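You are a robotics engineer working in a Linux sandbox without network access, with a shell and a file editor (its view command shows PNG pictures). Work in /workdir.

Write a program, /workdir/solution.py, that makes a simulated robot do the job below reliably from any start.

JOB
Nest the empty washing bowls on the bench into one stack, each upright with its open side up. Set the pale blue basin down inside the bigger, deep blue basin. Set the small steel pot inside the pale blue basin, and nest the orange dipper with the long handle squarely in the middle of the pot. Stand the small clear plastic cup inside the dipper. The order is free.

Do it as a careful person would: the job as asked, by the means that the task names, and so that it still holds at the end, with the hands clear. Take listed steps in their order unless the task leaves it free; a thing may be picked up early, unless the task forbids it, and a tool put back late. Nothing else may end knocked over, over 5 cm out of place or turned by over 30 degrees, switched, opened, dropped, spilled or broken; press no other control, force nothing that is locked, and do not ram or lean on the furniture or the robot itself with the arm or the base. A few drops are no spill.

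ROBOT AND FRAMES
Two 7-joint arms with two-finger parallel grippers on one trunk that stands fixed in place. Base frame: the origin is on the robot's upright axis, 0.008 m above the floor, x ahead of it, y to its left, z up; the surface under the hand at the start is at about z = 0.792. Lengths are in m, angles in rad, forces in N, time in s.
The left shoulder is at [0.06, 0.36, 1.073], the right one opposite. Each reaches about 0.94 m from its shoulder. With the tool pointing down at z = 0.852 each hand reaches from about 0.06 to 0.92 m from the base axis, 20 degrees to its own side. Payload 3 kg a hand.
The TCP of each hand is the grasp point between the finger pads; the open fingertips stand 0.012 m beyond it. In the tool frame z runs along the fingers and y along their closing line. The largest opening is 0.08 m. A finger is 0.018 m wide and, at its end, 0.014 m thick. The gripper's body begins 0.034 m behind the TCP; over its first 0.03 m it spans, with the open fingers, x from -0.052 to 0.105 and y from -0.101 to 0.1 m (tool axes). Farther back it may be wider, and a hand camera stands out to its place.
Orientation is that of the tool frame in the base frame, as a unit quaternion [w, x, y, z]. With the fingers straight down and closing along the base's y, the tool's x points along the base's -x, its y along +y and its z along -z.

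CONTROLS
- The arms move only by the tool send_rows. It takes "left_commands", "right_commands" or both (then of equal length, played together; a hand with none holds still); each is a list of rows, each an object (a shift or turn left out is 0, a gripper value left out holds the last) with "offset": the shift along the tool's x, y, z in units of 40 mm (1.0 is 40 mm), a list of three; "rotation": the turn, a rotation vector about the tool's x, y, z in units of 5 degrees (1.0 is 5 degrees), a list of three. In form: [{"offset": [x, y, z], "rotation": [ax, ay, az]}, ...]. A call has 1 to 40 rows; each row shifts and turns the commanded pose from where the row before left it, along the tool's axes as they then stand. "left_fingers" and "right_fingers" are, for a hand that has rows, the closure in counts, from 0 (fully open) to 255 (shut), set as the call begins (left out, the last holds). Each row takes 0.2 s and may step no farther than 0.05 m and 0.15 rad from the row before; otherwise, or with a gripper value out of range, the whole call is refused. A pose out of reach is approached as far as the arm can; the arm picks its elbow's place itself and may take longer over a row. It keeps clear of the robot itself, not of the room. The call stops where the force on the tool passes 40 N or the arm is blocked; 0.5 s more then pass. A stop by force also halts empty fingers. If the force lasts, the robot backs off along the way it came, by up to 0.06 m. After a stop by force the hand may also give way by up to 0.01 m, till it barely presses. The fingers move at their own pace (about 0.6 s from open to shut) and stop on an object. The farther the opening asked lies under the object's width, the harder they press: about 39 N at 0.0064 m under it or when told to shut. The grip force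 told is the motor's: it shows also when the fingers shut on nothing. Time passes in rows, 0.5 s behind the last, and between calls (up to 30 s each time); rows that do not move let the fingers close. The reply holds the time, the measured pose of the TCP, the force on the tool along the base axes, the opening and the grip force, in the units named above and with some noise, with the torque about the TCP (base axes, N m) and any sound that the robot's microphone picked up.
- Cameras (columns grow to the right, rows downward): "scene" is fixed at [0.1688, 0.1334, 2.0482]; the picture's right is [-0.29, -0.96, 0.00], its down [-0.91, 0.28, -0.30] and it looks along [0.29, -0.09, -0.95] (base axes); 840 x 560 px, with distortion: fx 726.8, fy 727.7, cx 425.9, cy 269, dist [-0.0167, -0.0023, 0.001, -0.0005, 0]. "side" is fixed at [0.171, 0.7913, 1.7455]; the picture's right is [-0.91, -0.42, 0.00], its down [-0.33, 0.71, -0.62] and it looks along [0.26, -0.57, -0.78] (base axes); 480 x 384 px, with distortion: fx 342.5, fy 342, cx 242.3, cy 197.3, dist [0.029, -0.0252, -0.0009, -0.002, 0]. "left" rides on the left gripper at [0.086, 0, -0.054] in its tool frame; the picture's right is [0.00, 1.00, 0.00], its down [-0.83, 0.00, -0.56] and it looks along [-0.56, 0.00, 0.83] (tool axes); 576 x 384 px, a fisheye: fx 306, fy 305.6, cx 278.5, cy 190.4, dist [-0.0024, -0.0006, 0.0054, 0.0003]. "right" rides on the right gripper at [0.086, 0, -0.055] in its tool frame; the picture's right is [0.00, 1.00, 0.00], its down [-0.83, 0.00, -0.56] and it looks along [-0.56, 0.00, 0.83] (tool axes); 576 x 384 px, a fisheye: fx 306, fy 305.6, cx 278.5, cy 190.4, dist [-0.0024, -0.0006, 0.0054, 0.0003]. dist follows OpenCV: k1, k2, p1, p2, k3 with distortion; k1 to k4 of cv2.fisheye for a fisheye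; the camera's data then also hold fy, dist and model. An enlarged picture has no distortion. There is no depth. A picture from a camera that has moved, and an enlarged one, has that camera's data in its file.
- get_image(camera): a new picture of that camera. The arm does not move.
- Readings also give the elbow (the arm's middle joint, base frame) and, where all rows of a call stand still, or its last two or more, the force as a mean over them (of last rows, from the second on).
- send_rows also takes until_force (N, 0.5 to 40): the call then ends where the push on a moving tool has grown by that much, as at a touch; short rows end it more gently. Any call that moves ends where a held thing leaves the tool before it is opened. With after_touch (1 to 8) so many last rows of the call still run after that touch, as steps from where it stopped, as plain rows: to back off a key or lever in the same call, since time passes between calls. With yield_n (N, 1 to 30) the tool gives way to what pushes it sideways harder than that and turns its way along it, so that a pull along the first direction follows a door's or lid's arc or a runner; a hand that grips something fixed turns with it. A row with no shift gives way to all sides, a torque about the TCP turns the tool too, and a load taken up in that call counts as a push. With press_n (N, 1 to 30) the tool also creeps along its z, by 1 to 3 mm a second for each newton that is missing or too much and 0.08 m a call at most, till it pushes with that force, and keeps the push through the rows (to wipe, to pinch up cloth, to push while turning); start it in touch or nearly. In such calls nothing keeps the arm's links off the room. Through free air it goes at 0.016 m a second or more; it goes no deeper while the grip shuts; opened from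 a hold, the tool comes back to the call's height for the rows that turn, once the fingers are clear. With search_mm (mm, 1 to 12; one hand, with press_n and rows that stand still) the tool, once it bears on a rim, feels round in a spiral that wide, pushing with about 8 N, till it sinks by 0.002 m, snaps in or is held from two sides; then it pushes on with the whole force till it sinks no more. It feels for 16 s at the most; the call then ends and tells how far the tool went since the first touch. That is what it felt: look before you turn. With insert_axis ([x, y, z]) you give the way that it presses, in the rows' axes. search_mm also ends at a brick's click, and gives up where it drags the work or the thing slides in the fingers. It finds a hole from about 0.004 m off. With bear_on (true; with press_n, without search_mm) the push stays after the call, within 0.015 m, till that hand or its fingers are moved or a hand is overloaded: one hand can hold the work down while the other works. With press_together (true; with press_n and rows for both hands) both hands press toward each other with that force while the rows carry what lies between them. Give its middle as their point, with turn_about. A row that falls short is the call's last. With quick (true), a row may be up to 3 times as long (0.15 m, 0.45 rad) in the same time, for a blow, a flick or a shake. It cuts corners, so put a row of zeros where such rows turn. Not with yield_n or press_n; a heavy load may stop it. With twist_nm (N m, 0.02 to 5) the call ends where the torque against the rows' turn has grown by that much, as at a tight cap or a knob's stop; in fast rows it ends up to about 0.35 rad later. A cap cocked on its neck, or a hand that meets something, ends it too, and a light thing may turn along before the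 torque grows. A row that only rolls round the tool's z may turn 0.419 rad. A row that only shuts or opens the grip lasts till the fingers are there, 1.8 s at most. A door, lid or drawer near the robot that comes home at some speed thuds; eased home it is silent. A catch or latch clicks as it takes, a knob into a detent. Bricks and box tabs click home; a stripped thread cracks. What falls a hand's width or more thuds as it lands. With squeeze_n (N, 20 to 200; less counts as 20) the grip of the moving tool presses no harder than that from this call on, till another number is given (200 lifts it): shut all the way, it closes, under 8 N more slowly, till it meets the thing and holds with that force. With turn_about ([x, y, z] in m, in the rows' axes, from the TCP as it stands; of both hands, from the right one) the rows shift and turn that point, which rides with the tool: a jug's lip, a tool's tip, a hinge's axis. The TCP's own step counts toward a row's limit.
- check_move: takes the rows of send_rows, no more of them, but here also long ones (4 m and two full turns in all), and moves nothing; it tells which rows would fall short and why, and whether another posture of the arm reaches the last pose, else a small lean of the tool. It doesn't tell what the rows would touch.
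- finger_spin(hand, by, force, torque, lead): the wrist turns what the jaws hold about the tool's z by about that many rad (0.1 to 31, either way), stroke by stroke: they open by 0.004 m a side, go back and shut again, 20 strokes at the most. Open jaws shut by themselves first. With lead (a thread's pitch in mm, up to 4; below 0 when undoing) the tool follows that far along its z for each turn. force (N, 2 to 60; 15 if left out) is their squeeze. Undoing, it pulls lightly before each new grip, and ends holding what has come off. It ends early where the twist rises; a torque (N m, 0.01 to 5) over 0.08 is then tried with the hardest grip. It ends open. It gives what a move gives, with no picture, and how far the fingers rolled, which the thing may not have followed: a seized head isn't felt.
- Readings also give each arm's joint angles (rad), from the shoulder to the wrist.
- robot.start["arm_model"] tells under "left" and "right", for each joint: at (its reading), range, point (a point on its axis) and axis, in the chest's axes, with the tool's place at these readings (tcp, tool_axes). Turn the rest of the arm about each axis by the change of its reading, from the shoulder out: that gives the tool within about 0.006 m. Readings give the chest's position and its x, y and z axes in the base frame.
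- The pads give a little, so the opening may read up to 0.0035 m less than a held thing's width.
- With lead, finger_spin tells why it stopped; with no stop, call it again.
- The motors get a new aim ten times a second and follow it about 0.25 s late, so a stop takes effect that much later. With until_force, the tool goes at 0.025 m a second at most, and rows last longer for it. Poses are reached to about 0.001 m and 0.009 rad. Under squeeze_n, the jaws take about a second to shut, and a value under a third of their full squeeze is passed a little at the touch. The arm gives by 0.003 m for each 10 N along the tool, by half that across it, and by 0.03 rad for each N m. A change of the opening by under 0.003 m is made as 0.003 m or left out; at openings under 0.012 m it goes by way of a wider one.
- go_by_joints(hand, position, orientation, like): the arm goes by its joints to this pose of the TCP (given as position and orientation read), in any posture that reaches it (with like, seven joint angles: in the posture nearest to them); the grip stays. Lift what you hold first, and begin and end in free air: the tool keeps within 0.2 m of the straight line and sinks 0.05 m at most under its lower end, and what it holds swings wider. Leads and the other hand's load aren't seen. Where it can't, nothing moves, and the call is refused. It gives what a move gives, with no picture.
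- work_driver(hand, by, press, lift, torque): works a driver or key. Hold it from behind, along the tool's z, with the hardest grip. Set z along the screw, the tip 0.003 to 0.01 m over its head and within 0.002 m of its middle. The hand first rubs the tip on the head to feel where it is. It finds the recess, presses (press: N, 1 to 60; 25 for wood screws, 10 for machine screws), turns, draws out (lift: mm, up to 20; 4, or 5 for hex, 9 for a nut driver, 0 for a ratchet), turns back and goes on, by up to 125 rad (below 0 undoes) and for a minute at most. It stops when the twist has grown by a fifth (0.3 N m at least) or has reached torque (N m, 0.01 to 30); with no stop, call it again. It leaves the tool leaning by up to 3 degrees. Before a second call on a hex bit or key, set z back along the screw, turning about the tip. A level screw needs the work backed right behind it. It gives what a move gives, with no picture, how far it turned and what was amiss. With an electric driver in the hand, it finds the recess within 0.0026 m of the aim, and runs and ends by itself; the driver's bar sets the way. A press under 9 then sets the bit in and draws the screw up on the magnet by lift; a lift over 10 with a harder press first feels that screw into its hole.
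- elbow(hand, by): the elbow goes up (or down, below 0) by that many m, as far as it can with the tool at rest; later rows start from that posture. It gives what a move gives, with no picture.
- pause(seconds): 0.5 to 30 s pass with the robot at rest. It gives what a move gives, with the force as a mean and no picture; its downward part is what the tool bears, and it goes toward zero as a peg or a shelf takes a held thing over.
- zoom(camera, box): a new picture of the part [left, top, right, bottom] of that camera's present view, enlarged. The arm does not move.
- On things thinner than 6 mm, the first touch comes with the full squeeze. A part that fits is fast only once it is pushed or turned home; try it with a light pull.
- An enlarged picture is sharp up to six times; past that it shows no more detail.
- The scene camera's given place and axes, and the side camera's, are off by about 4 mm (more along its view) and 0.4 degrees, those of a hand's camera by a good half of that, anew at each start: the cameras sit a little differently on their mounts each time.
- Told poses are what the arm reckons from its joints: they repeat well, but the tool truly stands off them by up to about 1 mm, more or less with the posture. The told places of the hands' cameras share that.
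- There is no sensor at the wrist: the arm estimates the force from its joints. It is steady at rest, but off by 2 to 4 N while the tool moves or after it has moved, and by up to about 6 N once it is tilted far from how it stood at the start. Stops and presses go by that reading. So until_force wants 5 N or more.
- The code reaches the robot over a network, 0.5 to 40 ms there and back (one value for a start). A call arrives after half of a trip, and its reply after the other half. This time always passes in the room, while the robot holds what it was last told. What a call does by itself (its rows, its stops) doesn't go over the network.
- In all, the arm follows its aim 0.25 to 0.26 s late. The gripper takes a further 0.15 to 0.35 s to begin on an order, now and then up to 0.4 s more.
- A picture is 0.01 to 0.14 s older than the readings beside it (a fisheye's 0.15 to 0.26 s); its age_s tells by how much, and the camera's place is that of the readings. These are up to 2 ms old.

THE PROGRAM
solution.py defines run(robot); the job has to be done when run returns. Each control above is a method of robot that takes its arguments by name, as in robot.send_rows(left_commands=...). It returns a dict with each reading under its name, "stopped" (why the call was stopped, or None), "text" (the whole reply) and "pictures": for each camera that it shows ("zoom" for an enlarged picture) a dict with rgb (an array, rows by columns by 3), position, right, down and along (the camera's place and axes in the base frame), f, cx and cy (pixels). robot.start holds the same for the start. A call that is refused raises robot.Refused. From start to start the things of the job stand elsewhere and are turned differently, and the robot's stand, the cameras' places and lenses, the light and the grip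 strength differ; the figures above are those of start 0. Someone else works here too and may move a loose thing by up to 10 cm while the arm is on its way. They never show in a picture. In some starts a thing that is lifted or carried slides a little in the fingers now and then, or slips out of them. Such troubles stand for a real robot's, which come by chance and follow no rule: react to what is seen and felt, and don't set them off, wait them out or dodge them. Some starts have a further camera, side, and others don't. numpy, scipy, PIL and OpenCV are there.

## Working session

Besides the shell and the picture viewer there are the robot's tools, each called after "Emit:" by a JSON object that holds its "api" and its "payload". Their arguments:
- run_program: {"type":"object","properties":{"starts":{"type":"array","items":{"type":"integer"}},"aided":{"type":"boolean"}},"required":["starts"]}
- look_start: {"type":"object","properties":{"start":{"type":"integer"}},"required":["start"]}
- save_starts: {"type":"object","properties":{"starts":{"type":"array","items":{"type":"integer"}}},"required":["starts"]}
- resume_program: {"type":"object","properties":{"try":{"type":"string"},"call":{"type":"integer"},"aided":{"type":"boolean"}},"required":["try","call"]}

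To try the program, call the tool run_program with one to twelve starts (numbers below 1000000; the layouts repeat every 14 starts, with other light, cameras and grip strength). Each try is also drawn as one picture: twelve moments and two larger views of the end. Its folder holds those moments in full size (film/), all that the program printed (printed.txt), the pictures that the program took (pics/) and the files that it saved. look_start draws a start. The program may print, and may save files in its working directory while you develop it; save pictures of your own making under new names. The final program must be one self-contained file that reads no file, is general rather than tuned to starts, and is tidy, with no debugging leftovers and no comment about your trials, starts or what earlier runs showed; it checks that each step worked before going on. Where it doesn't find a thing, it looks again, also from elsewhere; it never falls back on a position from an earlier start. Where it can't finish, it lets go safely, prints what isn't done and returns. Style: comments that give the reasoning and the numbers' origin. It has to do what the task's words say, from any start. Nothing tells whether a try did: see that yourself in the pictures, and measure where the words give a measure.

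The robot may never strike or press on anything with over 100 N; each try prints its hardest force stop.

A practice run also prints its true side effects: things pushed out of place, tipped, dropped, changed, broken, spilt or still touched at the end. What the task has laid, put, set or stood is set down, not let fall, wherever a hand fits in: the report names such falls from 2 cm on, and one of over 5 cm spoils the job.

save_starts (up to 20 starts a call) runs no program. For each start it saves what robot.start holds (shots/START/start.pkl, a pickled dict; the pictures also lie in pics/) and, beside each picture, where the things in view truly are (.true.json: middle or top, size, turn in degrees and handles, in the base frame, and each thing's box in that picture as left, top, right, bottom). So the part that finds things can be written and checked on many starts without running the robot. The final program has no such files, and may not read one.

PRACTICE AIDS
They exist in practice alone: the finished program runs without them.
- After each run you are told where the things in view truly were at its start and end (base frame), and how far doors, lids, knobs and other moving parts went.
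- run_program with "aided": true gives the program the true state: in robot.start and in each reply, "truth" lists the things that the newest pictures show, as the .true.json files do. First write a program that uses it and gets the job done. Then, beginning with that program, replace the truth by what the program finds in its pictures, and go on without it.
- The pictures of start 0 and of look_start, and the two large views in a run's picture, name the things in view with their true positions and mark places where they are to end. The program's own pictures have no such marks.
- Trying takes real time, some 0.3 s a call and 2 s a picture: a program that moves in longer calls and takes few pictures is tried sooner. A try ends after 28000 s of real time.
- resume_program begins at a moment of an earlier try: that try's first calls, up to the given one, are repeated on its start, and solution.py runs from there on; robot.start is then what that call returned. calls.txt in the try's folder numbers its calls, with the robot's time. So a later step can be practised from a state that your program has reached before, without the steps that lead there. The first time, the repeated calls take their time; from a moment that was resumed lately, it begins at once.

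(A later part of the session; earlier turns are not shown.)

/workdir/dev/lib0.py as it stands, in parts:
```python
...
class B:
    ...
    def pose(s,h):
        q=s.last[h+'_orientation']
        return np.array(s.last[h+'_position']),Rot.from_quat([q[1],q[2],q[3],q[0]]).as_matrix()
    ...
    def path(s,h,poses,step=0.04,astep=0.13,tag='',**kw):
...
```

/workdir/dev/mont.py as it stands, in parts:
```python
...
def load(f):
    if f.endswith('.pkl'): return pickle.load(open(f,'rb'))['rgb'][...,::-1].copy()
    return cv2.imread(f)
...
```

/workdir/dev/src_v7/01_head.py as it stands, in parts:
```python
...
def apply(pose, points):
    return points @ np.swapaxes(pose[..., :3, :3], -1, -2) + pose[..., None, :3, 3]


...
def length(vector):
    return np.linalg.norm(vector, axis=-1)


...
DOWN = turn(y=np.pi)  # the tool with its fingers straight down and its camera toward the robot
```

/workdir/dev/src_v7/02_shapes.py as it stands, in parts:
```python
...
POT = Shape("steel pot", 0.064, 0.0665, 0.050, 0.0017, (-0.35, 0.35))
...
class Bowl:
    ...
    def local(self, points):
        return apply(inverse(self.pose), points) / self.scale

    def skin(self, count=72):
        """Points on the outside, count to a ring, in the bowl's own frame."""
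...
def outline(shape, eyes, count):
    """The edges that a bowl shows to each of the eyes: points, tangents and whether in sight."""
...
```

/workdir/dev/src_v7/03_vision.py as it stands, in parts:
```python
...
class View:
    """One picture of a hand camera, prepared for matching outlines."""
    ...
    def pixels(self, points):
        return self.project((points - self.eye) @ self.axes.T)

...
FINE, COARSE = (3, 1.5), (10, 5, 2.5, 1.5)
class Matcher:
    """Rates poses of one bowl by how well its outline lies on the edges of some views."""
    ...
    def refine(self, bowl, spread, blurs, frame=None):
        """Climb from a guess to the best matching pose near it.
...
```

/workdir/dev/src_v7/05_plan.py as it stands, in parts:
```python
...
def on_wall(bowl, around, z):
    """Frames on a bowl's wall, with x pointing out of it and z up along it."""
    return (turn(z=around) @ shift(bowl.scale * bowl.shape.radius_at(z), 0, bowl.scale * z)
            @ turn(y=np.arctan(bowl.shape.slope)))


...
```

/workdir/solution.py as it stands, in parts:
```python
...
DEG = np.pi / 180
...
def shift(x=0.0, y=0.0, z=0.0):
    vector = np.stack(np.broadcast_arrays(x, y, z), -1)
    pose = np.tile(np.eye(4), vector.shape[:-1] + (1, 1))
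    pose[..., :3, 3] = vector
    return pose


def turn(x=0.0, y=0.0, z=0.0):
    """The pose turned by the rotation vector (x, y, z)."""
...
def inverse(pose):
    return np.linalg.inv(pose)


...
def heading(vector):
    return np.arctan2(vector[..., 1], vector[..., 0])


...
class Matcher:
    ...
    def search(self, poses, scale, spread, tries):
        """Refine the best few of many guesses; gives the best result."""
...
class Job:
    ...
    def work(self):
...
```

View /tmp/ends.png

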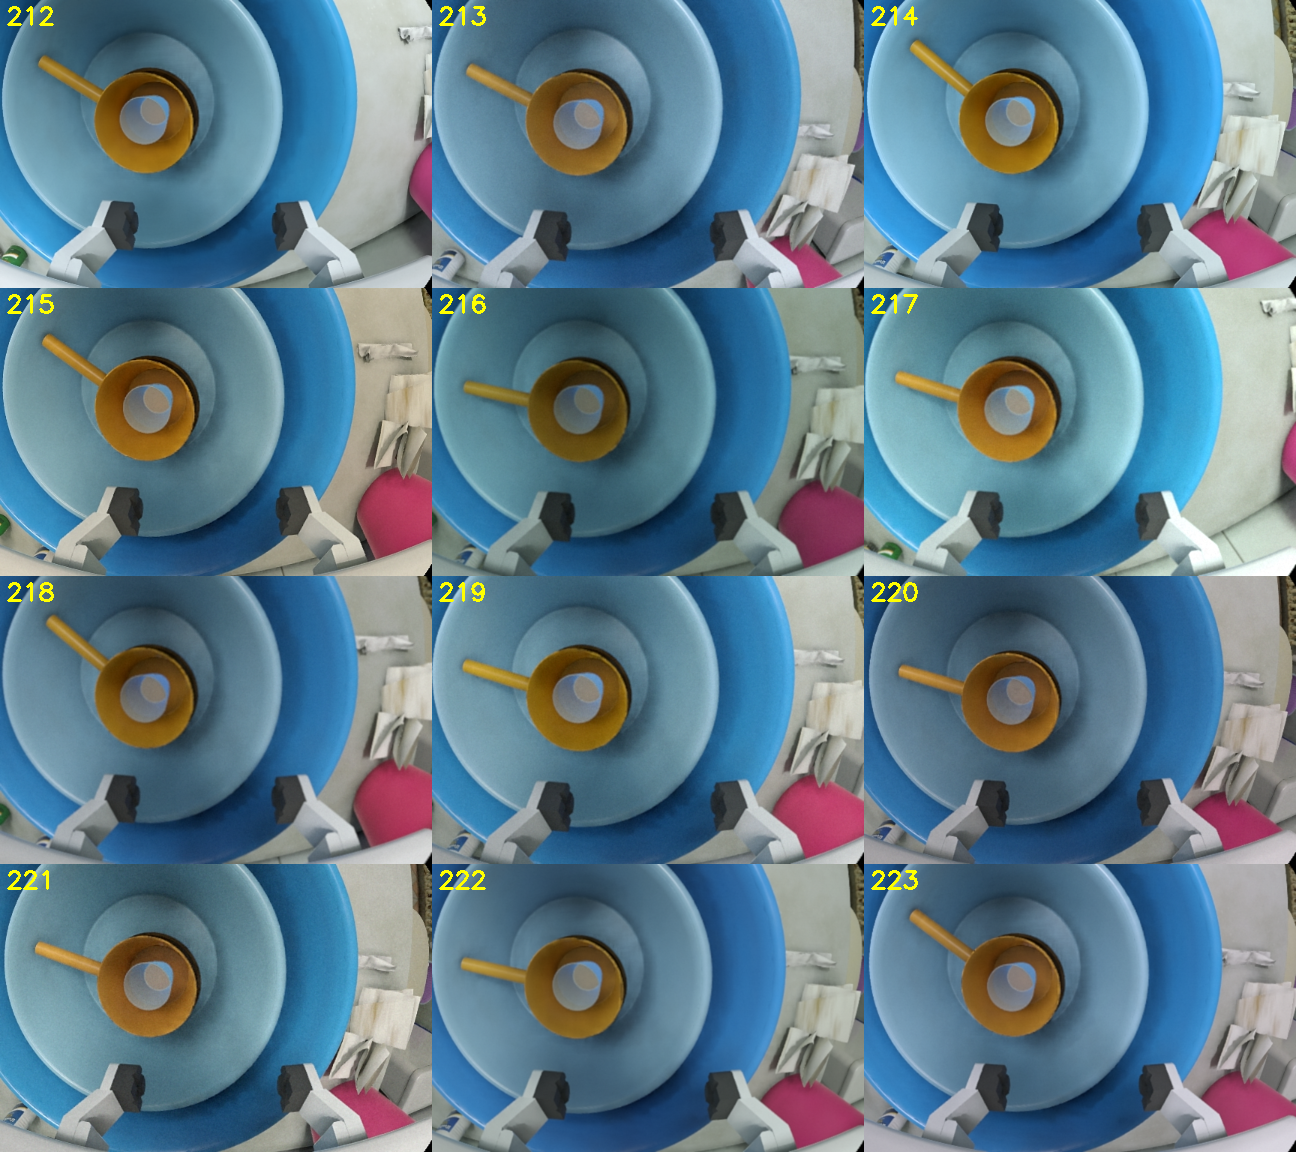

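View /workdir/runs/053_start223/film.png

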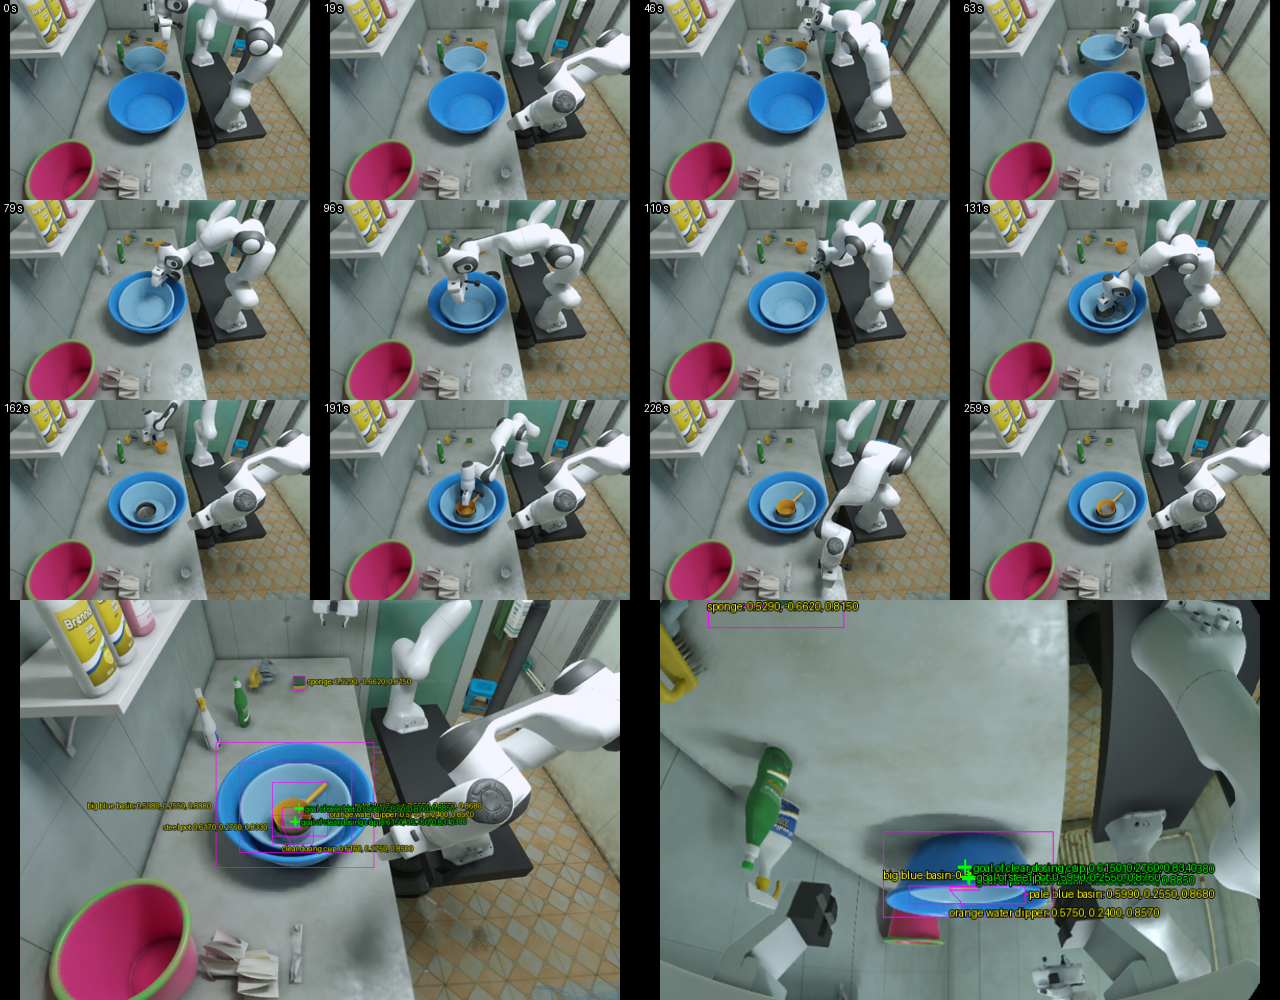

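Emit:
{"api": "run_program", "payload": {"starts": [224,225,226,227,228,229,230,231,232,233,234,235]}}

```text
start 224: the program ran to its end; ended at 258 s after 160 calls; force stops 0; side effects: none; picture: runs/054_start224/film.png
truly, at the start (base frame, m): pale blue basin middle [0.619, -0.2, 0.857], turned -88.0 degrees; big blue basin middle [0.57, 0.268, 0.881], turned -88.0 degrees; steel pot middle [0.393, -0.059, 0.818], turned -88.0 degrees; orange water dipper middle [0.404, -0.342, 0.838], turned -88.0 degrees; clear dosing cup middle [0.375, 0.569, 0.827], turned 25.0 degrees; green spout cap middle [0.846, -0.321, 1.023], turned -98.0 degrees
truly, at the end (base frame, m): pale blue basin middle [0.572, 0.269, 0.861], turned -28.0 degrees; big blue basin middle [0.57, 0.268, 0.881], turned -88.0 degrees; steel pot middle [0.589, 0.291, 0.826], turned -86.0 degrees; orange water dipper middle [0.553, 0.258, 0.85], turned -134.0 degrees; clear dosing cup middle [0.59, 0.3, 0.843], turned -4.0 degrees; crumpled tissue middle [0.554, 0.723, 0.798], its own corners [[0.564, 0.67, 0.816], [0.548, 0.648, 0.792], [0.556, 0.797, 0.792], [0.563, 0.794, 0.818]], 29% lying open; sponge middle [0.607, -0.651, 0.808]
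truly, parts that move: green bench drawer slides from 0 (shut) to 330 (open) mm: 0 at the start, 0 to 0 on the way, 0 at the end; blue bench drawer slides from 0 (shut) to 330 (open) mm: 0 at the start, 0 to 0 on the way, 0 at the end; yellow bench drawer slides from 0 (shut) to 330 (open) mm: 0 at the start, 0 to 0 on the way, 0 at the end

start 225: the program ran to its end; ended at 437 s after 259 calls; force stops 0; side effects: none; picture: runs/054_start225/film.png
truly, at the start (base frame, m): pale blue basin middle [0.65, -0.328, 0.868], turned -95.0 degrees; big blue basin middle [0.737, 0.19, 0.891], turned -4.0 degrees; steel pot middle [0.445, -0.158, 0.828], turned -95.0 degrees; orange water dipper middle [0.419, -0.44, 0.848], turned -95.0 degrees; clear dosing cup middle [0.64, 0.562, 0.837], turned 118.0 degrees; green spout cap middle [0.859, -0.478, 1.033], turned -105.0 degrees
truly, at the end (base frame, m): pale blue basin middle [0.752, 0.211, 0.872], turned -93.0 degrees; big blue basin middle [0.742, 0.207, 0.891], turned -3.0 degrees; steel pot middle [0.774, 0.227, 0.836], turned -70.0 degrees; orange water dipper middle [0.739, 0.186, 0.86], turned -130.0 degrees; clear dosing cup middle [0.774, 0.227, 0.853], turned 120.0 degrees; sponge middle [0.579, -0.773, 0.818]
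truly, parts that move: green bench drawer slides from 0 (shut) to 330 (open) mm: 0 at the start, 0 to 0 on the way, 0 at the end; yellow bench drawer slides from 0 (shut) to 330 (open) mm: 0 at the start, 0 to 0 on the way, 0 at the end
Looking again: the pale blue basin has slid in the fingers

start 226: the program ran to its end; ended at 257 s after 161 calls; force stops 0; side effects: none; picture: runs/054_start226/film.png
truly, at the start (base frame, m): pale blue basin middle [0.646, -0.244, 0.862], turned -85.0 degrees; big blue basin middle [0.573, 0.222, 0.885], turned -85.0 degrees; steel pot middle [0.413, -0.115, 0.822], turned -85.0 degrees; orange water dipper middle [0.44, -0.397, 0.842], turned -85.0 degrees; clear dosing cup middle [0.471, 0.654, 0.831], turned 90.0 degrees; green spout cap middle [0.879, -0.352, 1.027], turned -95.0 degrees; toilet roll middle [0.916, 0.201, 1.504], turned -96.0 degrees; cream cleaner middle [0.925, -0.276, 1.555], turned -85.0 degrees; toilet roll middle [0.927, 0.069, 1.504], turned -85.0 degrees
truly, at the end (base frame, m): pale blue basin middle [0.575, 0.224, 0.866], turned -38.0 degrees; big blue basin middle [0.573, 0.222, 0.885], turned -85.0 degrees; steel pot middle [0.593, 0.245, 0.83], turned -84.0 degrees; orange water dipper middle [0.551, 0.213, 0.854], turned -140.0 degrees; clear dosing cup middle [0.589, 0.249, 0.847], turned 89.0 degrees; crumpled tissue middle [0.522, 0.797, 0.803], its own corners [[0.534, 0.744, 0.82], [0.52, 0.721, 0.796], [0.52, 0.871, 0.796], [0.527, 0.868, 0.822]], 29% lying open
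truly, parts that move: yellow bench drawer slides from 0 (shut) to 330 (open) mm: 0 at the start, 0 to 0 on the way, 0 at the end; green bench drawer slides from 0 (shut) to 330 (open) mm: 0 at the start, 0 to 0 on the way, 0 at the end

start 227: the program ran to its end; ended at 337 s after 205 calls; force stops 0; side effects: none; picture: runs/054_start227/film.png
truly, at the start (base frame, m): pale blue basin middle [0.65, -0.141, 0.856], turned -86.0 degrees; big blue basin middle [0.526, 0.369, 0.879], turned -1.0 degrees; steel pot middle [0.419, -0.008, 0.817], turned -86.0 degrees; orange water dipper middle [0.441, -0.291, 0.837], turned -86.0 degrees; clear dosing cup middle [0.304, 0.786, 0.826], turned 54.0 degrees; green spout cap middle [0.881, -0.253, 1.022], turned -96.0 degrees; conditioner bottle middle [0.891, 0.308, 1.548], turned -87.0 degrees
truly, at the end (base frame, m): pale blue basin middle [0.527, 0.368, 0.86], turned -86.0 degrees; big blue basin middle [0.526, 0.369, 0.879], turned -1.0 degrees; steel pot middle [0.541, 0.392, 0.825], turned -69.0 degrees; orange water dipper middle [0.522, 0.342, 0.849], turned -110.0 degrees; clear dosing cup middle [0.54, 0.392, 0.842], turned 59.0 degrees; crumpled tissue middle [0.552, 0.774, 0.797], its own corners [[0.564, 0.721, 0.815], [0.548, 0.698, 0.791], [0.551, 0.848, 0.791], [0.558, 0.845, 0.817]], 29% lying open; sponge middle [0.654, -0.592, 0.807]
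truly, parts that move: spray bottle trigger turns from 0 (shut) to 20 (open) degrees: -0 at the start, -0 to -0 on the way, -0 at the end; green bench drawer slides from 0 (shut) to 330 (open) mm: 0 at the start, 0 to 0 on the way, 0 at the end; yellow bench drawer slides from 0 (shut) to 330 (open) mm: 0 at the start, 0 to 0 on the way, 0 at the end; blue bench drawer slides from 0 (shut) to 330 (open) mm: 0 at the start, 0 to 0 on the way, 0 at the end
Looking again: the left hand did not arrive: stopped in row 7 (left hand): the held thing left the tool; the commanded pose is now the measured one
Looking again: the orange dipper is not in the fingers

start 228: the program ran to its end; ended at 256 s after 161 calls; force stops 0; side effects: none; picture: runs/054_start228/film.png
truly, at the start (base frame, m): pale blue basin middle [0.597, -0.215, 0.858], turned -94.0 degrees; big blue basin middle [0.597, 0.256, 0.881], turned -94.0 degrees; steel pot middle [0.387, -0.051, 0.818], turned -94.0 degrees; orange water dipper middle [0.368, -0.543, 0.839], turned -136.0 degrees; clear dosing cup middle [0.489, 0.722, 0.828], turned 30.0 degrees; green spout cap middle [0.81, -0.359, 1.024], turned -104.0 degrees; conditioner bottle middle [0.895, 0.124, 1.548], turned -95.0 degrees
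truly, at the end (base frame, m): pale blue basin middle [0.601, 0.256, 0.862], turned -51.0 degrees; big blue basin middle [0.597, 0.256, 0.881], turned -94.0 degrees; steel pot middle [0.621, 0.277, 0.826], turned -91.0 degrees; orange water dipper middle [0.578, 0.245, 0.851], turned -144.0 degrees; clear dosing cup middle [0.62, 0.277, 0.844], turned 29.0 degrees; sponge middle [0.538, -0.662, 0.809]; crumpled tissue middle [0.624, 0.632, 0.799], its own corners [[0.628, 0.579, 0.817], [0.61, 0.558, 0.793], [0.634, 0.705, 0.793], [0.64, 0.702, 0.819]], 29% lying open
truly, parts that move: green bench drawer slides from 0 (shut) to 330 (open) mm: 0 at the start, 0 to 0 on the way, 0 at the end; blue bench drawer slides from 0 (shut) to 330 (open) mm: 0 at the start, 0 to 0 on the way, 0 at the end; yellow bench drawer slides from 0 (shut) to 330 (open) mm: 0 at the start, 0 to 0 on the way, 0 at the end

start 229: the program ran to its end; ended at 314 s after 190 calls; force stops 0; side effects: none; picture: runs/054_start229/film.png
truly, at the start (base frame, m): pale blue basin middle [0.593, -0.323, 0.874], turned -96.0 degrees; big blue basin middle [0.615, 0.148, 0.897], turned -96.0 degrees; steel pot middle [0.391, -0.149, 0.834], turned -96.0 degrees; orange water dipper middle [0.359, -0.431, 0.854], turned -96.0 degrees; clear dosing cup middle [0.558, 0.479, 0.843], turned -52.0 degrees; green spout cap middle [0.799, -0.477, 1.039], turned -106.0 degrees
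truly, at the end (base frame, m): pale blue basin middle [0.62, 0.147, 0.878], turned -79.0 degrees; big blue basin middle [0.615, 0.148, 0.897], turned -96.0 degrees; steel pot middle [0.639, 0.166, 0.842], turned -67.0 degrees; orange water dipper middle [0.61, 0.12, 0.866], turned -121.0 degrees; clear dosing cup middle [0.636, 0.168, 0.859], turned -52.0 degrees; sponge middle [0.512, -0.767, 0.824]
truly, parts that move: green bench drawer slides from 0 (shut) to 330 (open) mm: 0 at the start, 0 to 0 on the way, 0 at the end; yellow bench drawer slides from 0 (shut) to 330 (open) mm: 0 at the start, 0 to 0 on the way, 0 at the end
Looking again: the hand met something on its way to the steel pot

start 230: the program ran to its end; ended at 269 s after 167 calls; force stops 0; side effects: none; picture: runs/054_start230/film.png
truly, at the start (base frame, m): pale blue basin middle [0.619, -0.177, 0.872], turned -86.0 degrees; big blue basin middle [0.556, 0.29, 0.895], turned -86.0 degrees; steel pot middle [0.389, -0.043, 0.832], turned -86.0 degrees; orange water dipper middle [0.409, -0.325, 0.852], turned -86.0 degrees; clear dosing cup middle [0.427, 0.758, 0.841], turned -58.0 degrees; cream cleaner middle [0.856, 0.383, 1.565], turned -83.0 degrees; conditioner bottle middle [0.865, 0.256, 1.56], turned -88.0 degrees; green spout cap middle [0.85, -0.291, 1.037], turned -96.0 degrees; cream cleaner middle [0.848, 0.483, 1.565], turned -91.0 degrees
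truly, at the end (base frame, m): pale blue basin middle [0.556, 0.29, 0.876], turned -24.0 degrees; big blue basin middle [0.556, 0.29, 0.895], turned -86.0 degrees; steel pot middle [0.572, 0.311, 0.84], turned -84.0 degrees; orange water dipper middle [0.531, 0.273, 0.864], turned -136.0 degrees; clear dosing cup middle [0.57, 0.311, 0.857], turned -63.0 degrees; crumpled tissue middle [0.529, 0.724, 0.813], its own corners [[0.54, 0.672, 0.83], [0.524, 0.649, 0.806], [0.528, 0.798, 0.806], [0.535, 0.795, 0.832]], 29% lying open; sponge middle [0.621, -0.628, 0.822]
Looking again: the left hand did not arrive: it fell short

start 231: the program ran to its end; ended at 375 s after 228 calls; force stops 0; side effects: none; picture: runs/054_start231/film.png
truly, at the start (base frame, m): pale blue basin middle [0.64, -0.316, 0.868], turned -87.0 degrees; big blue basin middle [0.588, 0.152, 0.891], turned -87.0 degrees; steel pot middle [0.413, -0.177, 0.828], turned -87.0 degrees; orange water dipper middle [0.426, -0.46, 0.848], turned -87.0 degrees; clear dosing cup middle [0.532, 0.498, 0.837], turned 132.0 degrees
truly, at the end (base frame, m): pale blue basin middle [0.592, 0.154, 0.871], turned -41.0 degrees; big blue basin middle [0.588, 0.152, 0.891], turned -87.0 degrees; steel pot middle [0.611, 0.172, 0.836], turned -86.0 degrees; orange water dipper middle [0.574, 0.134, 0.86], turned -134.0 degrees; clear dosing cup middle [0.611, 0.173, 0.853], turned 131.0 degrees; crumpled tissue middle [0.564, 0.73, 0.808], its own corners [[0.573, 0.677, 0.826], [0.557, 0.654, 0.802], [0.565, 0.803, 0.802], [0.572, 0.801, 0.828]], 29% lying open
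truly, parts that move: yellow bench drawer slides from 0 (shut) to 330 (open) mm: 0 at the start, 0 to 0 on the way, 0 at the end
Looking again: the orange dipper is not where it was
Looking again: the right hand did not arrive: stopped in row 3 (right hand): the held thing left the tool; the commanded pose is now the measured one
Looking again: the orange dipper is not in the fingers

start 232: the program ran to its end; ended at 252 s after 160 calls; force stops 0; side effects: none; picture: runs/054_start232/film.png
truly, at the start (base frame, m): pale blue basin middle [0.61, -0.215, 0.862], turned -88.0 degrees; big blue basin middle [0.567, 0.254, 0.885], turned -88.0 degrees; steel pot middle [0.386, -0.072, 0.823], turned -88.0 degrees; orange water dipper middle [0.394, -0.355, 0.843], turned -88.0 degrees; clear dosing cup middle [0.49, 0.669, 0.832], turned 25.0 degrees; green spout cap middle [0.835, -0.339, 1.028], turned -98.0 degrees; washing-up liquid middle [0.835, -0.339, 0.909], turned -98.0 degrees
truly, at the end (base frame, m): pale blue basin middle [0.571, 0.258, 0.866], turned -27.0 degrees; big blue basin middle [0.567, 0.254, 0.885], turned -88.0 degrees; steel pot middle [0.588, 0.278, 0.831], turned -76.0 degrees; orange water dipper middle [0.551, 0.244, 0.855], turned -133.0 degrees; clear dosing cup middle [0.585, 0.284, 0.848], turned 23.0 degrees; crumpled tissue middle [0.557, 0.694, 0.803], its own corners [[0.566, 0.641, 0.821], [0.55, 0.619, 0.797], [0.56, 0.768, 0.797], [0.566, 0.765, 0.823]], 29% lying open; sponge middle [0.592, -0.666, 0.813]
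truly, parts that move: blue bench drawer slides from 0 (shut) to 330 (open) mm: 0 at the start, 0 to 0 on the way, 0 at the end

start 233: the program ran to its end; ended at 312 s after 183 calls; force stops 0; side effects: none; picture: runs/054_start233/film.png
truly, at the start (base frame, m): pale blue basin middle [0.609, -0.208, 0.865], turned -91.0 degrees; big blue basin middle [0.587, 0.262, 0.888], turned -91.0 degrees; steel pot middle [0.333, -0.068, 0.825], turned -1.0 degrees; orange water dipper middle [0.387, -0.338, 0.845], turned -91.0 degrees; clear dosing cup middle [0.426, 0.679, 0.834], turned -127.0 degrees; green spout cap middle [0.829, -0.342, 1.03], turned -101.0 degrees
truly, at the end (base frame, m): pale blue basin middle [0.588, 0.258, 0.868], turned -31.0 degrees; big blue basin middle [0.587, 0.262, 0.888], turned -91.0 degrees; steel pot middle [0.601, 0.274, 0.833], turned -8.0 degrees; orange water dipper middle [0.582, 0.231, 0.857], turned -111.0 degrees; clear dosing cup middle [0.599, 0.281, 0.85], turned -123.0 degrees; sponge middle [0.571, -0.658, 0.815]; crumpled tissue middle [0.597, 0.684, 0.805], its own corners [[0.604, 0.631, 0.823], [0.586, 0.609, 0.799], [0.603, 0.758, 0.799], [0.61, 0.755, 0.825]], 29% lying open
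truly, parts that move: green bench drawer slides from 0 (shut) to 330 (open) mm: 0 at the start, 0 to 0 on the way, 0 at the end; yellow bench drawer slides from 0 (shut) to 330 (open) mm: 0 at the start, 0 to 0 on the way, 0 at the end
Looking again: the steel pot is not where it was

start 234: the program ran to its end; ended at 587 s after 315 calls; force stops 0; side effects: pink bin tipped; tissue on the floor; tissue on the floor; big basin was pushed out of place; pink bin was pushed out of place; tissue was pushed out of place; picture: runs/054_start234/film.png
truly, at the start (base frame, m): pale blue basin middle [0.603, -0.115, 0.864], turned -86.0 degrees; big blue basin middle [0.542, 0.352, 0.887], turned -86.0 degrees; steel pot middle [0.374, 0.02, 0.824], turned -86.0 degrees; orange water dipper middle [0.393, -0.263, 0.844], turned -86.0 degrees; clear dosing cup middle [0.324, 0.711, 0.833], turned 15.0 degrees; conditioner bottle middle [0.853, 0.281, 1.552], turned -88.0 degrees; cream cleaner middle [0.844, 0.408, 1.567], turned -83.0 degrees; cream cleaner middle [0.837, 0.508, 1.567], turned -91.0 degrees
truly, at the end (base frame, m): pale blue basin middle [0.653, 0.789, 0.868], turned -8.0 degrees; big blue basin middle [0.652, 0.788, 0.887], turned -82.0 degrees; steel pot middle [0.663, 0.814, 0.832], turned -51.0 degrees; orange water dipper middle [0.657, 0.761, 0.856], turned -97.0 degrees; clear dosing cup middle [0.664, 0.814, 0.849], turned 15.0 degrees; sponge middle [0.604, -0.566, 0.814]
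truly, parts that move: green bench drawer slides from 0 (shut) to 330 (open) mm: 0 at the start, 0 to 0 on the way, 0 at the end; blue bench drawer slides from 0 (shut) to 330 (open) mm: 0 at the start, 0 to 0 on the way, 0 at the end; yellow bench drawer slides from 0 (shut) to 330 (open) mm: 0 at the start, 0 to 0 on the way, 0 at the end
Looking again: the steel pot is not where it was
Looking again: the pale blue basin is not in sight
Looking again: the pale blue basin is not in sight
Looking again: the pale blue basin is not in sight
Looking again: no place for the steel pot is within reach
Looking again: the left hand did not arrive: stopped in row 15 (left hand): the held thing left the tool; the commanded pose is now the measured one
Looking again: the steel pot is not in the fingers

start 235: the program ran to its end; ended at 304 s after 186 calls; force stops 1, the hardest at 40 N; side effects: none; picture: runs/054_start235/film.png
truly, at the start (base frame, m): pale blue basin middle [0.656, -0.189, 0.864], turned -92.0 degrees; big blue basin middle [0.643, 0.282, 0.887], turned -92.0 degrees; steel pot middle [0.441, -0.031, 0.825], turned -92.0 degrees; orange water dipper middle [0.431, -0.314, 0.845], turned -92.0 degrees; clear dosing cup middle [0.576, 0.646, 0.834], turned -46.0 degrees; green spout cap middle [0.873, -0.327, 1.03], turned -102.0 degrees
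truly, at the end (base frame, m): pale blue basin middle [0.648, 0.286, 0.868], turned -62.0 degrees; big blue basin middle [0.643, 0.282, 0.887], turned -92.0 degrees; steel pot middle [0.668, 0.304, 0.833], turned -90.0 degrees; orange water dipper middle [0.639, 0.259, 0.857], turned -121.0 degrees; clear dosing cup middle [0.667, 0.307, 0.85], turned -40.0 degrees; sponge middle [0.609, -0.638, 0.815]
truly, parts that move: green bench drawer slides from 0 (shut) to 330 (open) mm: 0 at the start, 0 to 0 on the way, 0 at the end; yellow bench drawer slides from 0 (shut) to 330 (open) mm: 0 at the start, 0 to 0 on the way, 0 at the end
Looking again: the clear cup is not where it was
```

```bash
cat /tmp/tplan3.txt
```

```text
(no output)
```

View /workdir/runs/054_start234/film.png

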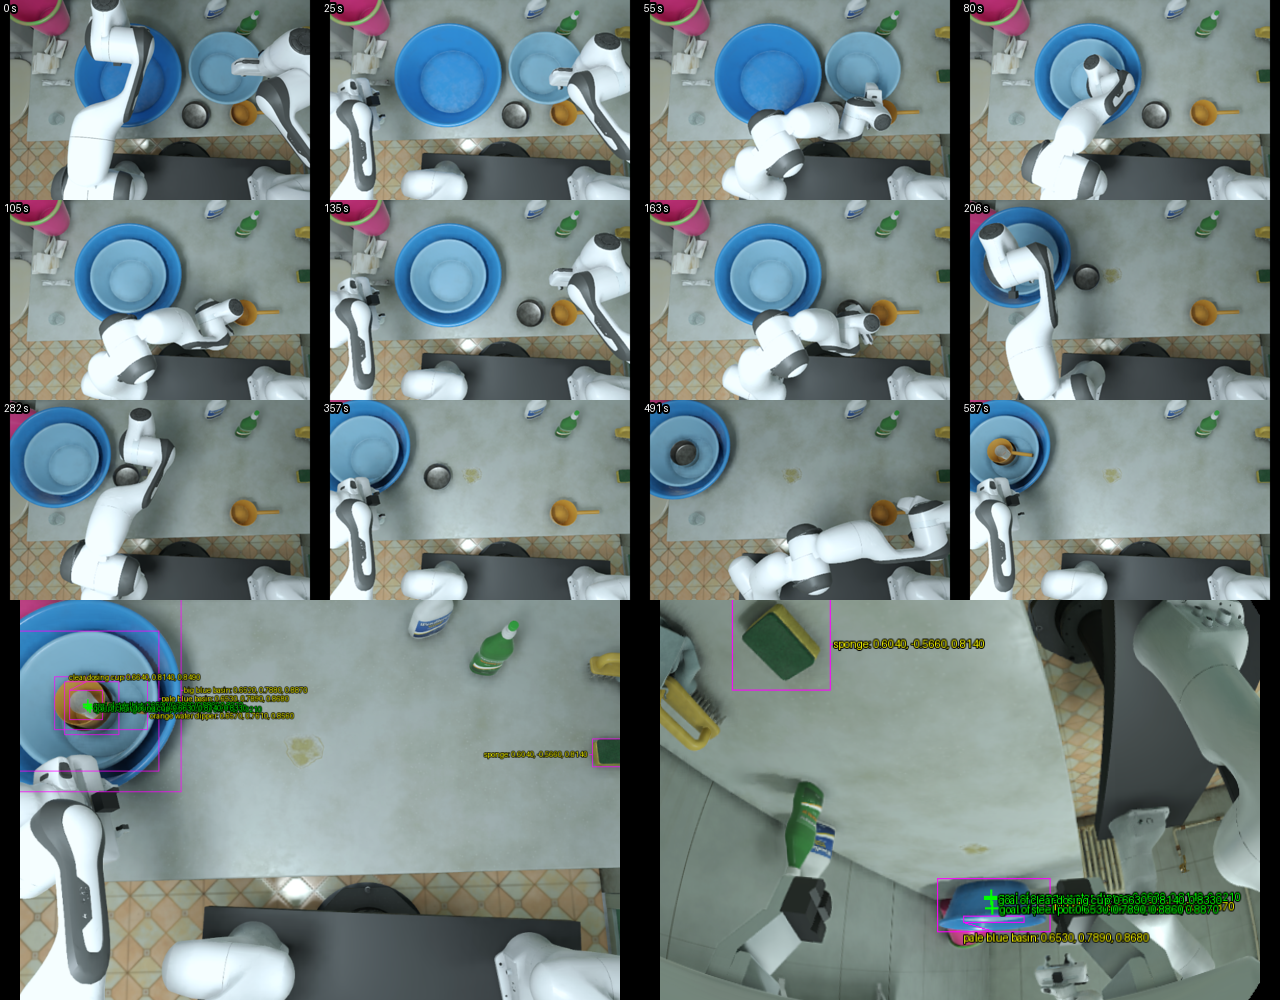

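```bash
cd /workdir && sed -n 58,175p runs/054_start234/calls.txt | awk '{printf "%s:%s:%s ",$1,$2,substr($4,1,5)}'; echo; ls runs/054_start234/pics/*.png | xargs -n1 basename | tr '\n' ' '; ls runs/054_start234/film; cat runs/054_start234/pics/006_left.json
```

```text
58:89.1:pause 59:89.2:get_i 60:90.7:send_ 61:91.8:pause 62:91.8:get_i 63:95.0:check 64:96.9:send_ 65:100.5:send_ 66:101.5:pause 67:101.5:get_i 68:105.3:send_ 69:106.3:pause 70:106.3:get_i 71:107.8:send_ 72:111.4:send_ 73:115.5:send_ 74:117.6:send_ 75:118.7:pause 76:118.7:get_i 77:121.8:send_ 78:122.8:pause 79:122.8:get_i 80:126.2:send_ 81:127.2:go_by 82:130.6:send_ 83:131.6:pause 84:131.6:get_i 85:134.6:send_ 86:135.6:pause 87:135.6:get_i 88:144.9:send_ 89:145.9:go_by 90:145.9:check 91:148.4:send_ 92:153.1:send_ 93:154.1:pause 94:154.1:get_i 95:157.9:send_ 96:158.9:pause 97:159.0:get_i 98:160.2:send_ 99:163.3:send_ 100:165.1:send_ 101:166.3:send_ 102:167.3:pause 103:167.4:get_i 104:167.6:check 105:172.7:send_ 106:173.7:pause 107:173.8:get_i 108:175.6:pause 109:175.6:get_i 110:175.9:check 111:178.5:send_ 112:179.6:pause 113:179.6:get_i 114:181.4:pause 115:181.4:get_i 116:181.7:check 117:183.6:send_ 118:184.6:pause 119:184.6:get_i 120:186.4:pause 121:186.4:get_i 122:195.3:send_ 123:197.1:send_ 124:198.1:send_ 125:199.6:send_ 126:203.7:send_ 127:205.8:send_ 128:207.7:send_ 129:208.7:pause 130:208.8:get_i 131:211.7:send_ 132:212.8:pause 133:212.8:get_i 134:216.2:send_ 135:217.2:go_by 136:220.5:send_ 137:221.6:pause 138:221.6:get_i 139:224.6:send_ 140:225.6:pause 141:225.6:get_i 142:232.8:send_ 143:233.8:go_by 144:237.4:send_ 145:238.4:pause 146:238.4:get_i 147:239.8:send_ 148:240.8:pause 149:240.8:get_i 150:243.0:send_ 151:244.0:pause 152:244.0:get_i 153:257.7:send_ 154:258.7:pause 155:258.7:get_i 156:260.1:send_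 157:261.1:pause 158:261.1:get_i 159:262.5:send_ 160:263.6:pause 161:263.6:get_i 162:282.3:send_ 163:283.3:pause 164:283.3:get_i 165:285.4:send_ 166:286.5:pause 167:286.5:get_i 168:287.9:send_ 169:288.9:pause 170:288.9:get_i 171:302.9:check 172:305.5:send_ 173:307.2:send_ 174:308.3:pause 175:308.3:get_i 
000_left.png 000_right.png 000_scene.png 000_side.png 006_left.png 010_left.png 016_right.png 020_right.png 029_left.png 032_left.png 040_left.png 042_right.png 057_left.png 059_right.png 072_left.png 076_left.png 082_left.png 086_left.png 094_left.png 097_left.png 103_right.png 107_right.png 116_left.png 119_left.png 126_left.png 131_left.png 133_left.png 137_left.png 139_left.png 144_left.png 146_left.png 157_left.png 160_left.png 166_right.png 169_right.png 175_left.png 178_left.png 181_left.png 185_left.png 188_left.png 191_left.png 195_left.png 198_left.png 201_left.png 207_left.png 210_left.png 217_left.png 224_left.png 227_left.png 233_right.png 236_right.png 242_left.png 245_left.png 248_left.png 252_left.png 255_left.png 258_left.png 264_left.png 267_left.png 273_left.png 278_left.png 286_left.png 289_left.png 295_left.png 298_left.png 304_left.png 308_left.png 312_left.png 321_left.png 324_left.png 330_left.png 333_left.png 339_left.png 343_left.png 352_left.png 355_left.png 00_0s.png
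01_25s.png
02_55s.png
03_80s.png
04_105s.png
05_135s.png
06_163s.png
07_206s.png
08_282s.png
09_357s.png
10_491s.png
11_587s.png
{"position": [0.3805, 0.5506, 1.2606], "right": [0.0022, 1.0, -0.0003], "down": [0.9439, -0.002, 0.3301], "along": [0.3301, -0.001, -0.9439], "f": 306.0, "cx": 278.5, "cy": 190.4, "fy": 305.6, "dist": [-0.0024, -0.0006, 0.0054, 0.0003], "model": "fisheye", "age_s": 0.218}
```

```bash
cd /workdir && python - <<'EOF'
import cv2,json,numpy as np
T=[]
for n in (119,126,131,137,144,146):
    f=f'runs/054_start234/pics/{n}_left'; j=json.load(open(f+'.json')); print(n,j['position'],j['along'])
    im=cv2.resize(cv2.imread(f+'.png'),(384,256)); cv2.putText(im,str(n),(6,24),0,.8,(0,255,255),2); T.append(im)
cv2.imwrite('/tmp/a.png',np.vstack([np.hstack(T[:3]),np.hstack(T[3:])]))
EOF
```

```text
119 [0.2829, -0.0108, 0.9307] [0.3116, -0.4634, -0.8296]
126 [0.2847, -0.0108, 0.9097] [0.3121, -0.4667, -0.8276]
131 [0.4534, 0.3923, 1.0726] [0.3628, -0.3774, -0.8521]
137 [0.4542, 0.393, 1.0741] [0.3593, -0.3666, -0.8582]
144 [0.4519, 0.3889, 1.0775] [0.3697, -0.3059, -0.8773]
146 [0.4519, 0.3889, 1.0775] [0.3697, -0.3059, -0.8773]
```

View /tmp/a.png

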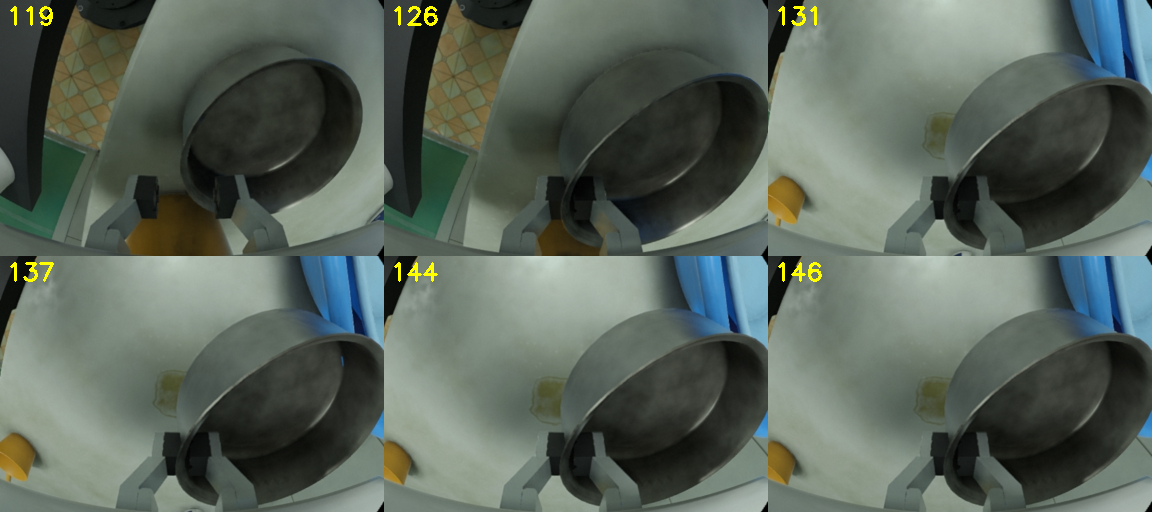

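```bash
cd /workdir/dev && cat > replay.py <<'EOF'
"replay.py RUN NPICS [FROM]: runs the run's program on its recorded pictures with an ideal arm"
import sys,glob,json,pickle,re
d='/workdir/runs/'+sys.argv[1]; N=int(sys.argv[2]); FROM=int(sys.argv[3]) if len(sys.argv)>3 else 0
exec(open(d+'/solution.py' if len(sys.argv)<5 else '/workdir/solution.py').read())
np.set_printoptions(suppress=True,precision=3,linewidth=200)
P=[f for f in sorted(glob.glob(d+'/pics/*.png')) if '/000_' not in f]
def pic(f):
    j=json.load(open(f[:-3]+'json')); j['rgb']=np.ascontiguousarray(cv2.imread(f)[...,::-1]); return j
def cam(j):
    T=shift(*j['position']); T[:3,:3]=Rotation.from_matrix(np.array([j['right'],j['down'],j['along']]).T).as_matrix(); return T
S0=pickle.load(open('/workdir/shots/0/start.pkl','rb'))
def tool_of(st,h):
    q=st[h+'_orientation']; T=shift(*st[h+'_position']); T[:3,:3]=Rotation.from_quat([*q[1:],q[0]]).as_matrix(); return T
C={h:inverse(cam(S0['pictures'][h]))@tool_of(S0,h) for h in('left','right')}
class Done(BaseException): pass
class R:
    class Refused(Exception): pass
    def __init__(s):
        s.T={h:cam(pic(f'{d}/pics/000_{h}.png'))@C[h] for h in C}; s.op={h:.08 for h in C}; s.i=0; s.n=0; s.start={**S0,**s.st()}
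    def st(s):
        o={'stopped':None,'text':''}
        for h,T in s.T.items():
            q=Rotation.from_matrix(T[:3,:3]).as_quat(); o.update({h+'_position':T[:3,3],h+'_orientation':[q[3],*q[:3]],h+'_opening':s.op[h],h+'_grasp_force':30*(s.op[h]<.01)})
        return o
    def send_rows(s,**k):
        s.n+=1; h='left' if 'left_commands' in k else 'right'; path=[]
        if h+'_fingers' in k: s.op[h]=max(.003,.08*(1-k[h+'_fingers']/255))
        for r in k[h+'_commands']:
            s.T[h]=s.T[h]@shift(*np.multiply(r.get('offset',[0]*3),.04))@turn(*np.multiply(r.get('rotation',[0]*3),5*DEG)); path.append(s.T[h])
        s.path=np.array(path)
        if s.n>=FROM: print('#',s.n,h,len(path),s.T[h][:3,3],'yaw',round(heading(s.T[h][:3,0])/DEG))
        return s.st()
    def check_move(s,**k): s.n+=1; return s.st()
    go_by_joints=check_move
    def pause(s,**k):
        s.n+=1
        if s.n>N: raise Done
        h=re.search(r'_(left|right)',P[s.i]).group(1); T=cam(pic(P[s.i]))@C[h]
        if s.n>=FROM: print('#',s.n,'real',h,T[:3,3],'yaw',round(heading(T[:3,0])/DEG),'z',T[:3,2])
        s.T[h]=T; return s.st()
    def get_image(s,camera): s.n+=1; s.i+=1; assert camera in P[s.i-1]; return {'pictures':{camera:pic(P[s.i-1])}}
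r=R(); job=Job(r)
try: job.work()
except Done: pass
for b in job.scene.bowls.values(): print(b.shape.name,b.place,b.pose[:3,2],round(b.scale,3),round(b.match,2))
print(job.scene.bench)
print(*[f'{T[:3,3]} {heading(T[:3,0])/DEG:.0f};' for T in r.path])
EOF
python replay.py 054_start234 105 91; cat /tmp/tplan3.txt
```

```text
Looking again: the steel pot is not where it was
# 91 left 4 [0.36  0.58  1.152] yaw 110
# 92 left 20 [ 0.327 -0.085  1.082] yaw 120
# 93 real left [ 0.33  -0.085  1.084] yaw 120 z [ 0.046  0.017 -0.999]
# 95 left 15 [ 0.327 -0.085  0.876] yaw 120
# 96 real left [ 0.327 -0.084  0.875] yaw 120 z [ 0.035  0.029 -0.999]
# 98 left 1 [ 0.327 -0.085  0.875] yaw 120
# 99 left 13 [ 0.329 -0.084  0.825] yaw 120
# 100 left 4 [ 0.329 -0.084  0.825] yaw 120
# 101 left 3 [ 0.329 -0.084  0.855] yaw 120
# 102 real left [ 0.329 -0.084  0.854] yaw 120 z [ 0.035  0.025 -0.999]
# 105 left 19 [0.511 0.333 1.013] yaw 135
big blue basin [0.54  0.351 0.801] [0. 0. 1.] 0.997 0.73
pale blue basin [0.542 0.356 0.808] [0. 0. 1.] 0.985 0.74
steel pot [0.557 0.378 1.001] [-0.  0.  1.] 0.978 0.47
orange dipper [ 0.388 -0.209  0.802] [0. 0. 1.] 0.992 0.71
clear cup [0.325 0.711 0.802] [0. 0. 1.] 0.966 0.69
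0.8024729011973175
[ 0.329 -0.084  0.883] 120; [ 0.329 -0.084  0.911] 120; [ 0.329 -0.084  0.94 ] 120; [ 0.342 -0.055  0.94 ] 121; [ 0.348 -0.04   0.964] 122; [ 0.355 -0.025  0.988] 122; [ 0.361 -0.01   1.   ] 123; [0.368 0.005 1.011] 123; [0.381 0.035 1.013] 124; [0.394 0.065 1.013] 125; [0.407 0.095 1.013] 126; [0.42  0.124 1.013] 127; [0.433 0.154 1.013] 128; [0.446 0.184 1.013] 130; [0.459 0.214 1.013] 131; [0.472 0.244 1.013] 132; [0.485 0.274 1.013] 133; [0.498 0.303 1.013] 134; [0.511 0.333 1.013] 135;
```

```bash
cd /workdir/dev && cat > t25.py <<'EOF'
import sys; sys.argv=['x','054_start234','105','999']
exec(open('replay.py').read().split("for b in job.scene")[0])
h=job.load.hold; print('hold r,z',np.hypot(*h[:2,3]),h[2,3],'tool z in pot',h[:3,2])
def overlay(v,bowls,s=1):
    im=cv2.convertScaleAbs(v.picture['rgb'][...,::-1],alpha=1.4)
    for b,c in zip(bowls,((0,0,255),(0,255,0),(255,0,255))):
        Q,_,vis=outline(b.shape,b.local(v.eye[None]),48)
        for u in np.stack(v.pixels(apply(b.pose,Q[0]*b.scale)[vis[0]]),-1): cv2.circle(im,tuple(np.round(u).astype(int).tolist()),1,c,-1)
    return im
ims=[]; pot=job.scene.bowls[POT]
nom=on_wall(pot,0.,POT.height-.026)@turn(z=90*DEG)@DOWN
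for n in (126,131,137,144):
    j=pic(f'{d}/pics/{n}_left.png'); T=cam(j)@C['left']; v=View(j,T,.0048,job.arms[0].mount_error)
    g=replace(pot,pose=T@inverse(nom))
    if length(g.place-(T@inverse(h))[:3,3])>.05: nom=nom@turn(z=np.pi); g=replace(pot,pose=T@inverse(nom))
    m=Matcher(POT,[v],[]); sp=np.array([0.002, 0.0005, 0.003, 0.05, 0.05, 0.06, 0])
    F=[m.refine(g,sp,COARSE,T),m.refine(g,sp,FINE,T),m.refine(g,4*sp,(20,*COARSE),T)]
    print(n,'tcp',T[:3,3],'z',T[:3,2])
    for f in F: print('   ',round(f.match,2),'holdz',round((inverse(f.pose)@T)[2,3],4),'up',f.pose[:3,2],'low',apply(f.pose,f.skin())[:,2].min().round(3))
    ims.append(overlay(v,[replace(pot,pose=T@inverse(h)),F[1]]))
cv2.imwrite('/tmp/a.png',np.hstack(ims[:2]))
EOF
python t25.py
```

```text
Looking again: the steel pot is not where it was
hold r,z 0.06455716893763631 0.011675482329297493 tool z in pot [-0.022  0.04  -0.999]
126 tcp [ 0.329 -0.084  0.854] z [ 0.035  0.025 -0.999]
    0.47 holdz 0.0125 up [-0.055 -0.032  0.998] low 0.842
    0.41 holdz 0.029 up [0.166 0.07  0.984] low 0.803
    0.55 holdz 0.0423 up [0.073 0.026 0.997] low 0.803
131 tcp [0.511 0.332 1.014] z [-0.041  0.026 -0.999]
    0.5 holdz 0.0061 up [-0.01   0.012  1.   ] low 1.006
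    0.28 holdz 0.0245 up [ 0.116 -0.099  0.988] low 0.978
    0.6 holdz 0.0445 up [0.075 0.034 0.997] low 0.959
137 tcp [0.512 0.334 1.014] z [-0.047  0.036 -0.998]
    0.48 holdz 0.0114 up [-0.035 -0.024  0.999] low 1.003
    0.25 holdz 0.0217 up [ 0.119 -0.093  0.989] low 0.982
    0.62 holdz 0.0436 up [0.084 0.033 0.996] low 0.959
144 tcp [0.51  0.334 1.014] z [-0.042  0.099 -0.994]
    0.48 holdz 0.006 up [-0.015 -0.046  0.999] low 1.008
    0.34 holdz 0.0131 up [ 0.119 -0.132  0.984] low 0.991
    0.51 holdz 0.0014 up [0.009 0.02  1.   ] low 1.01
```

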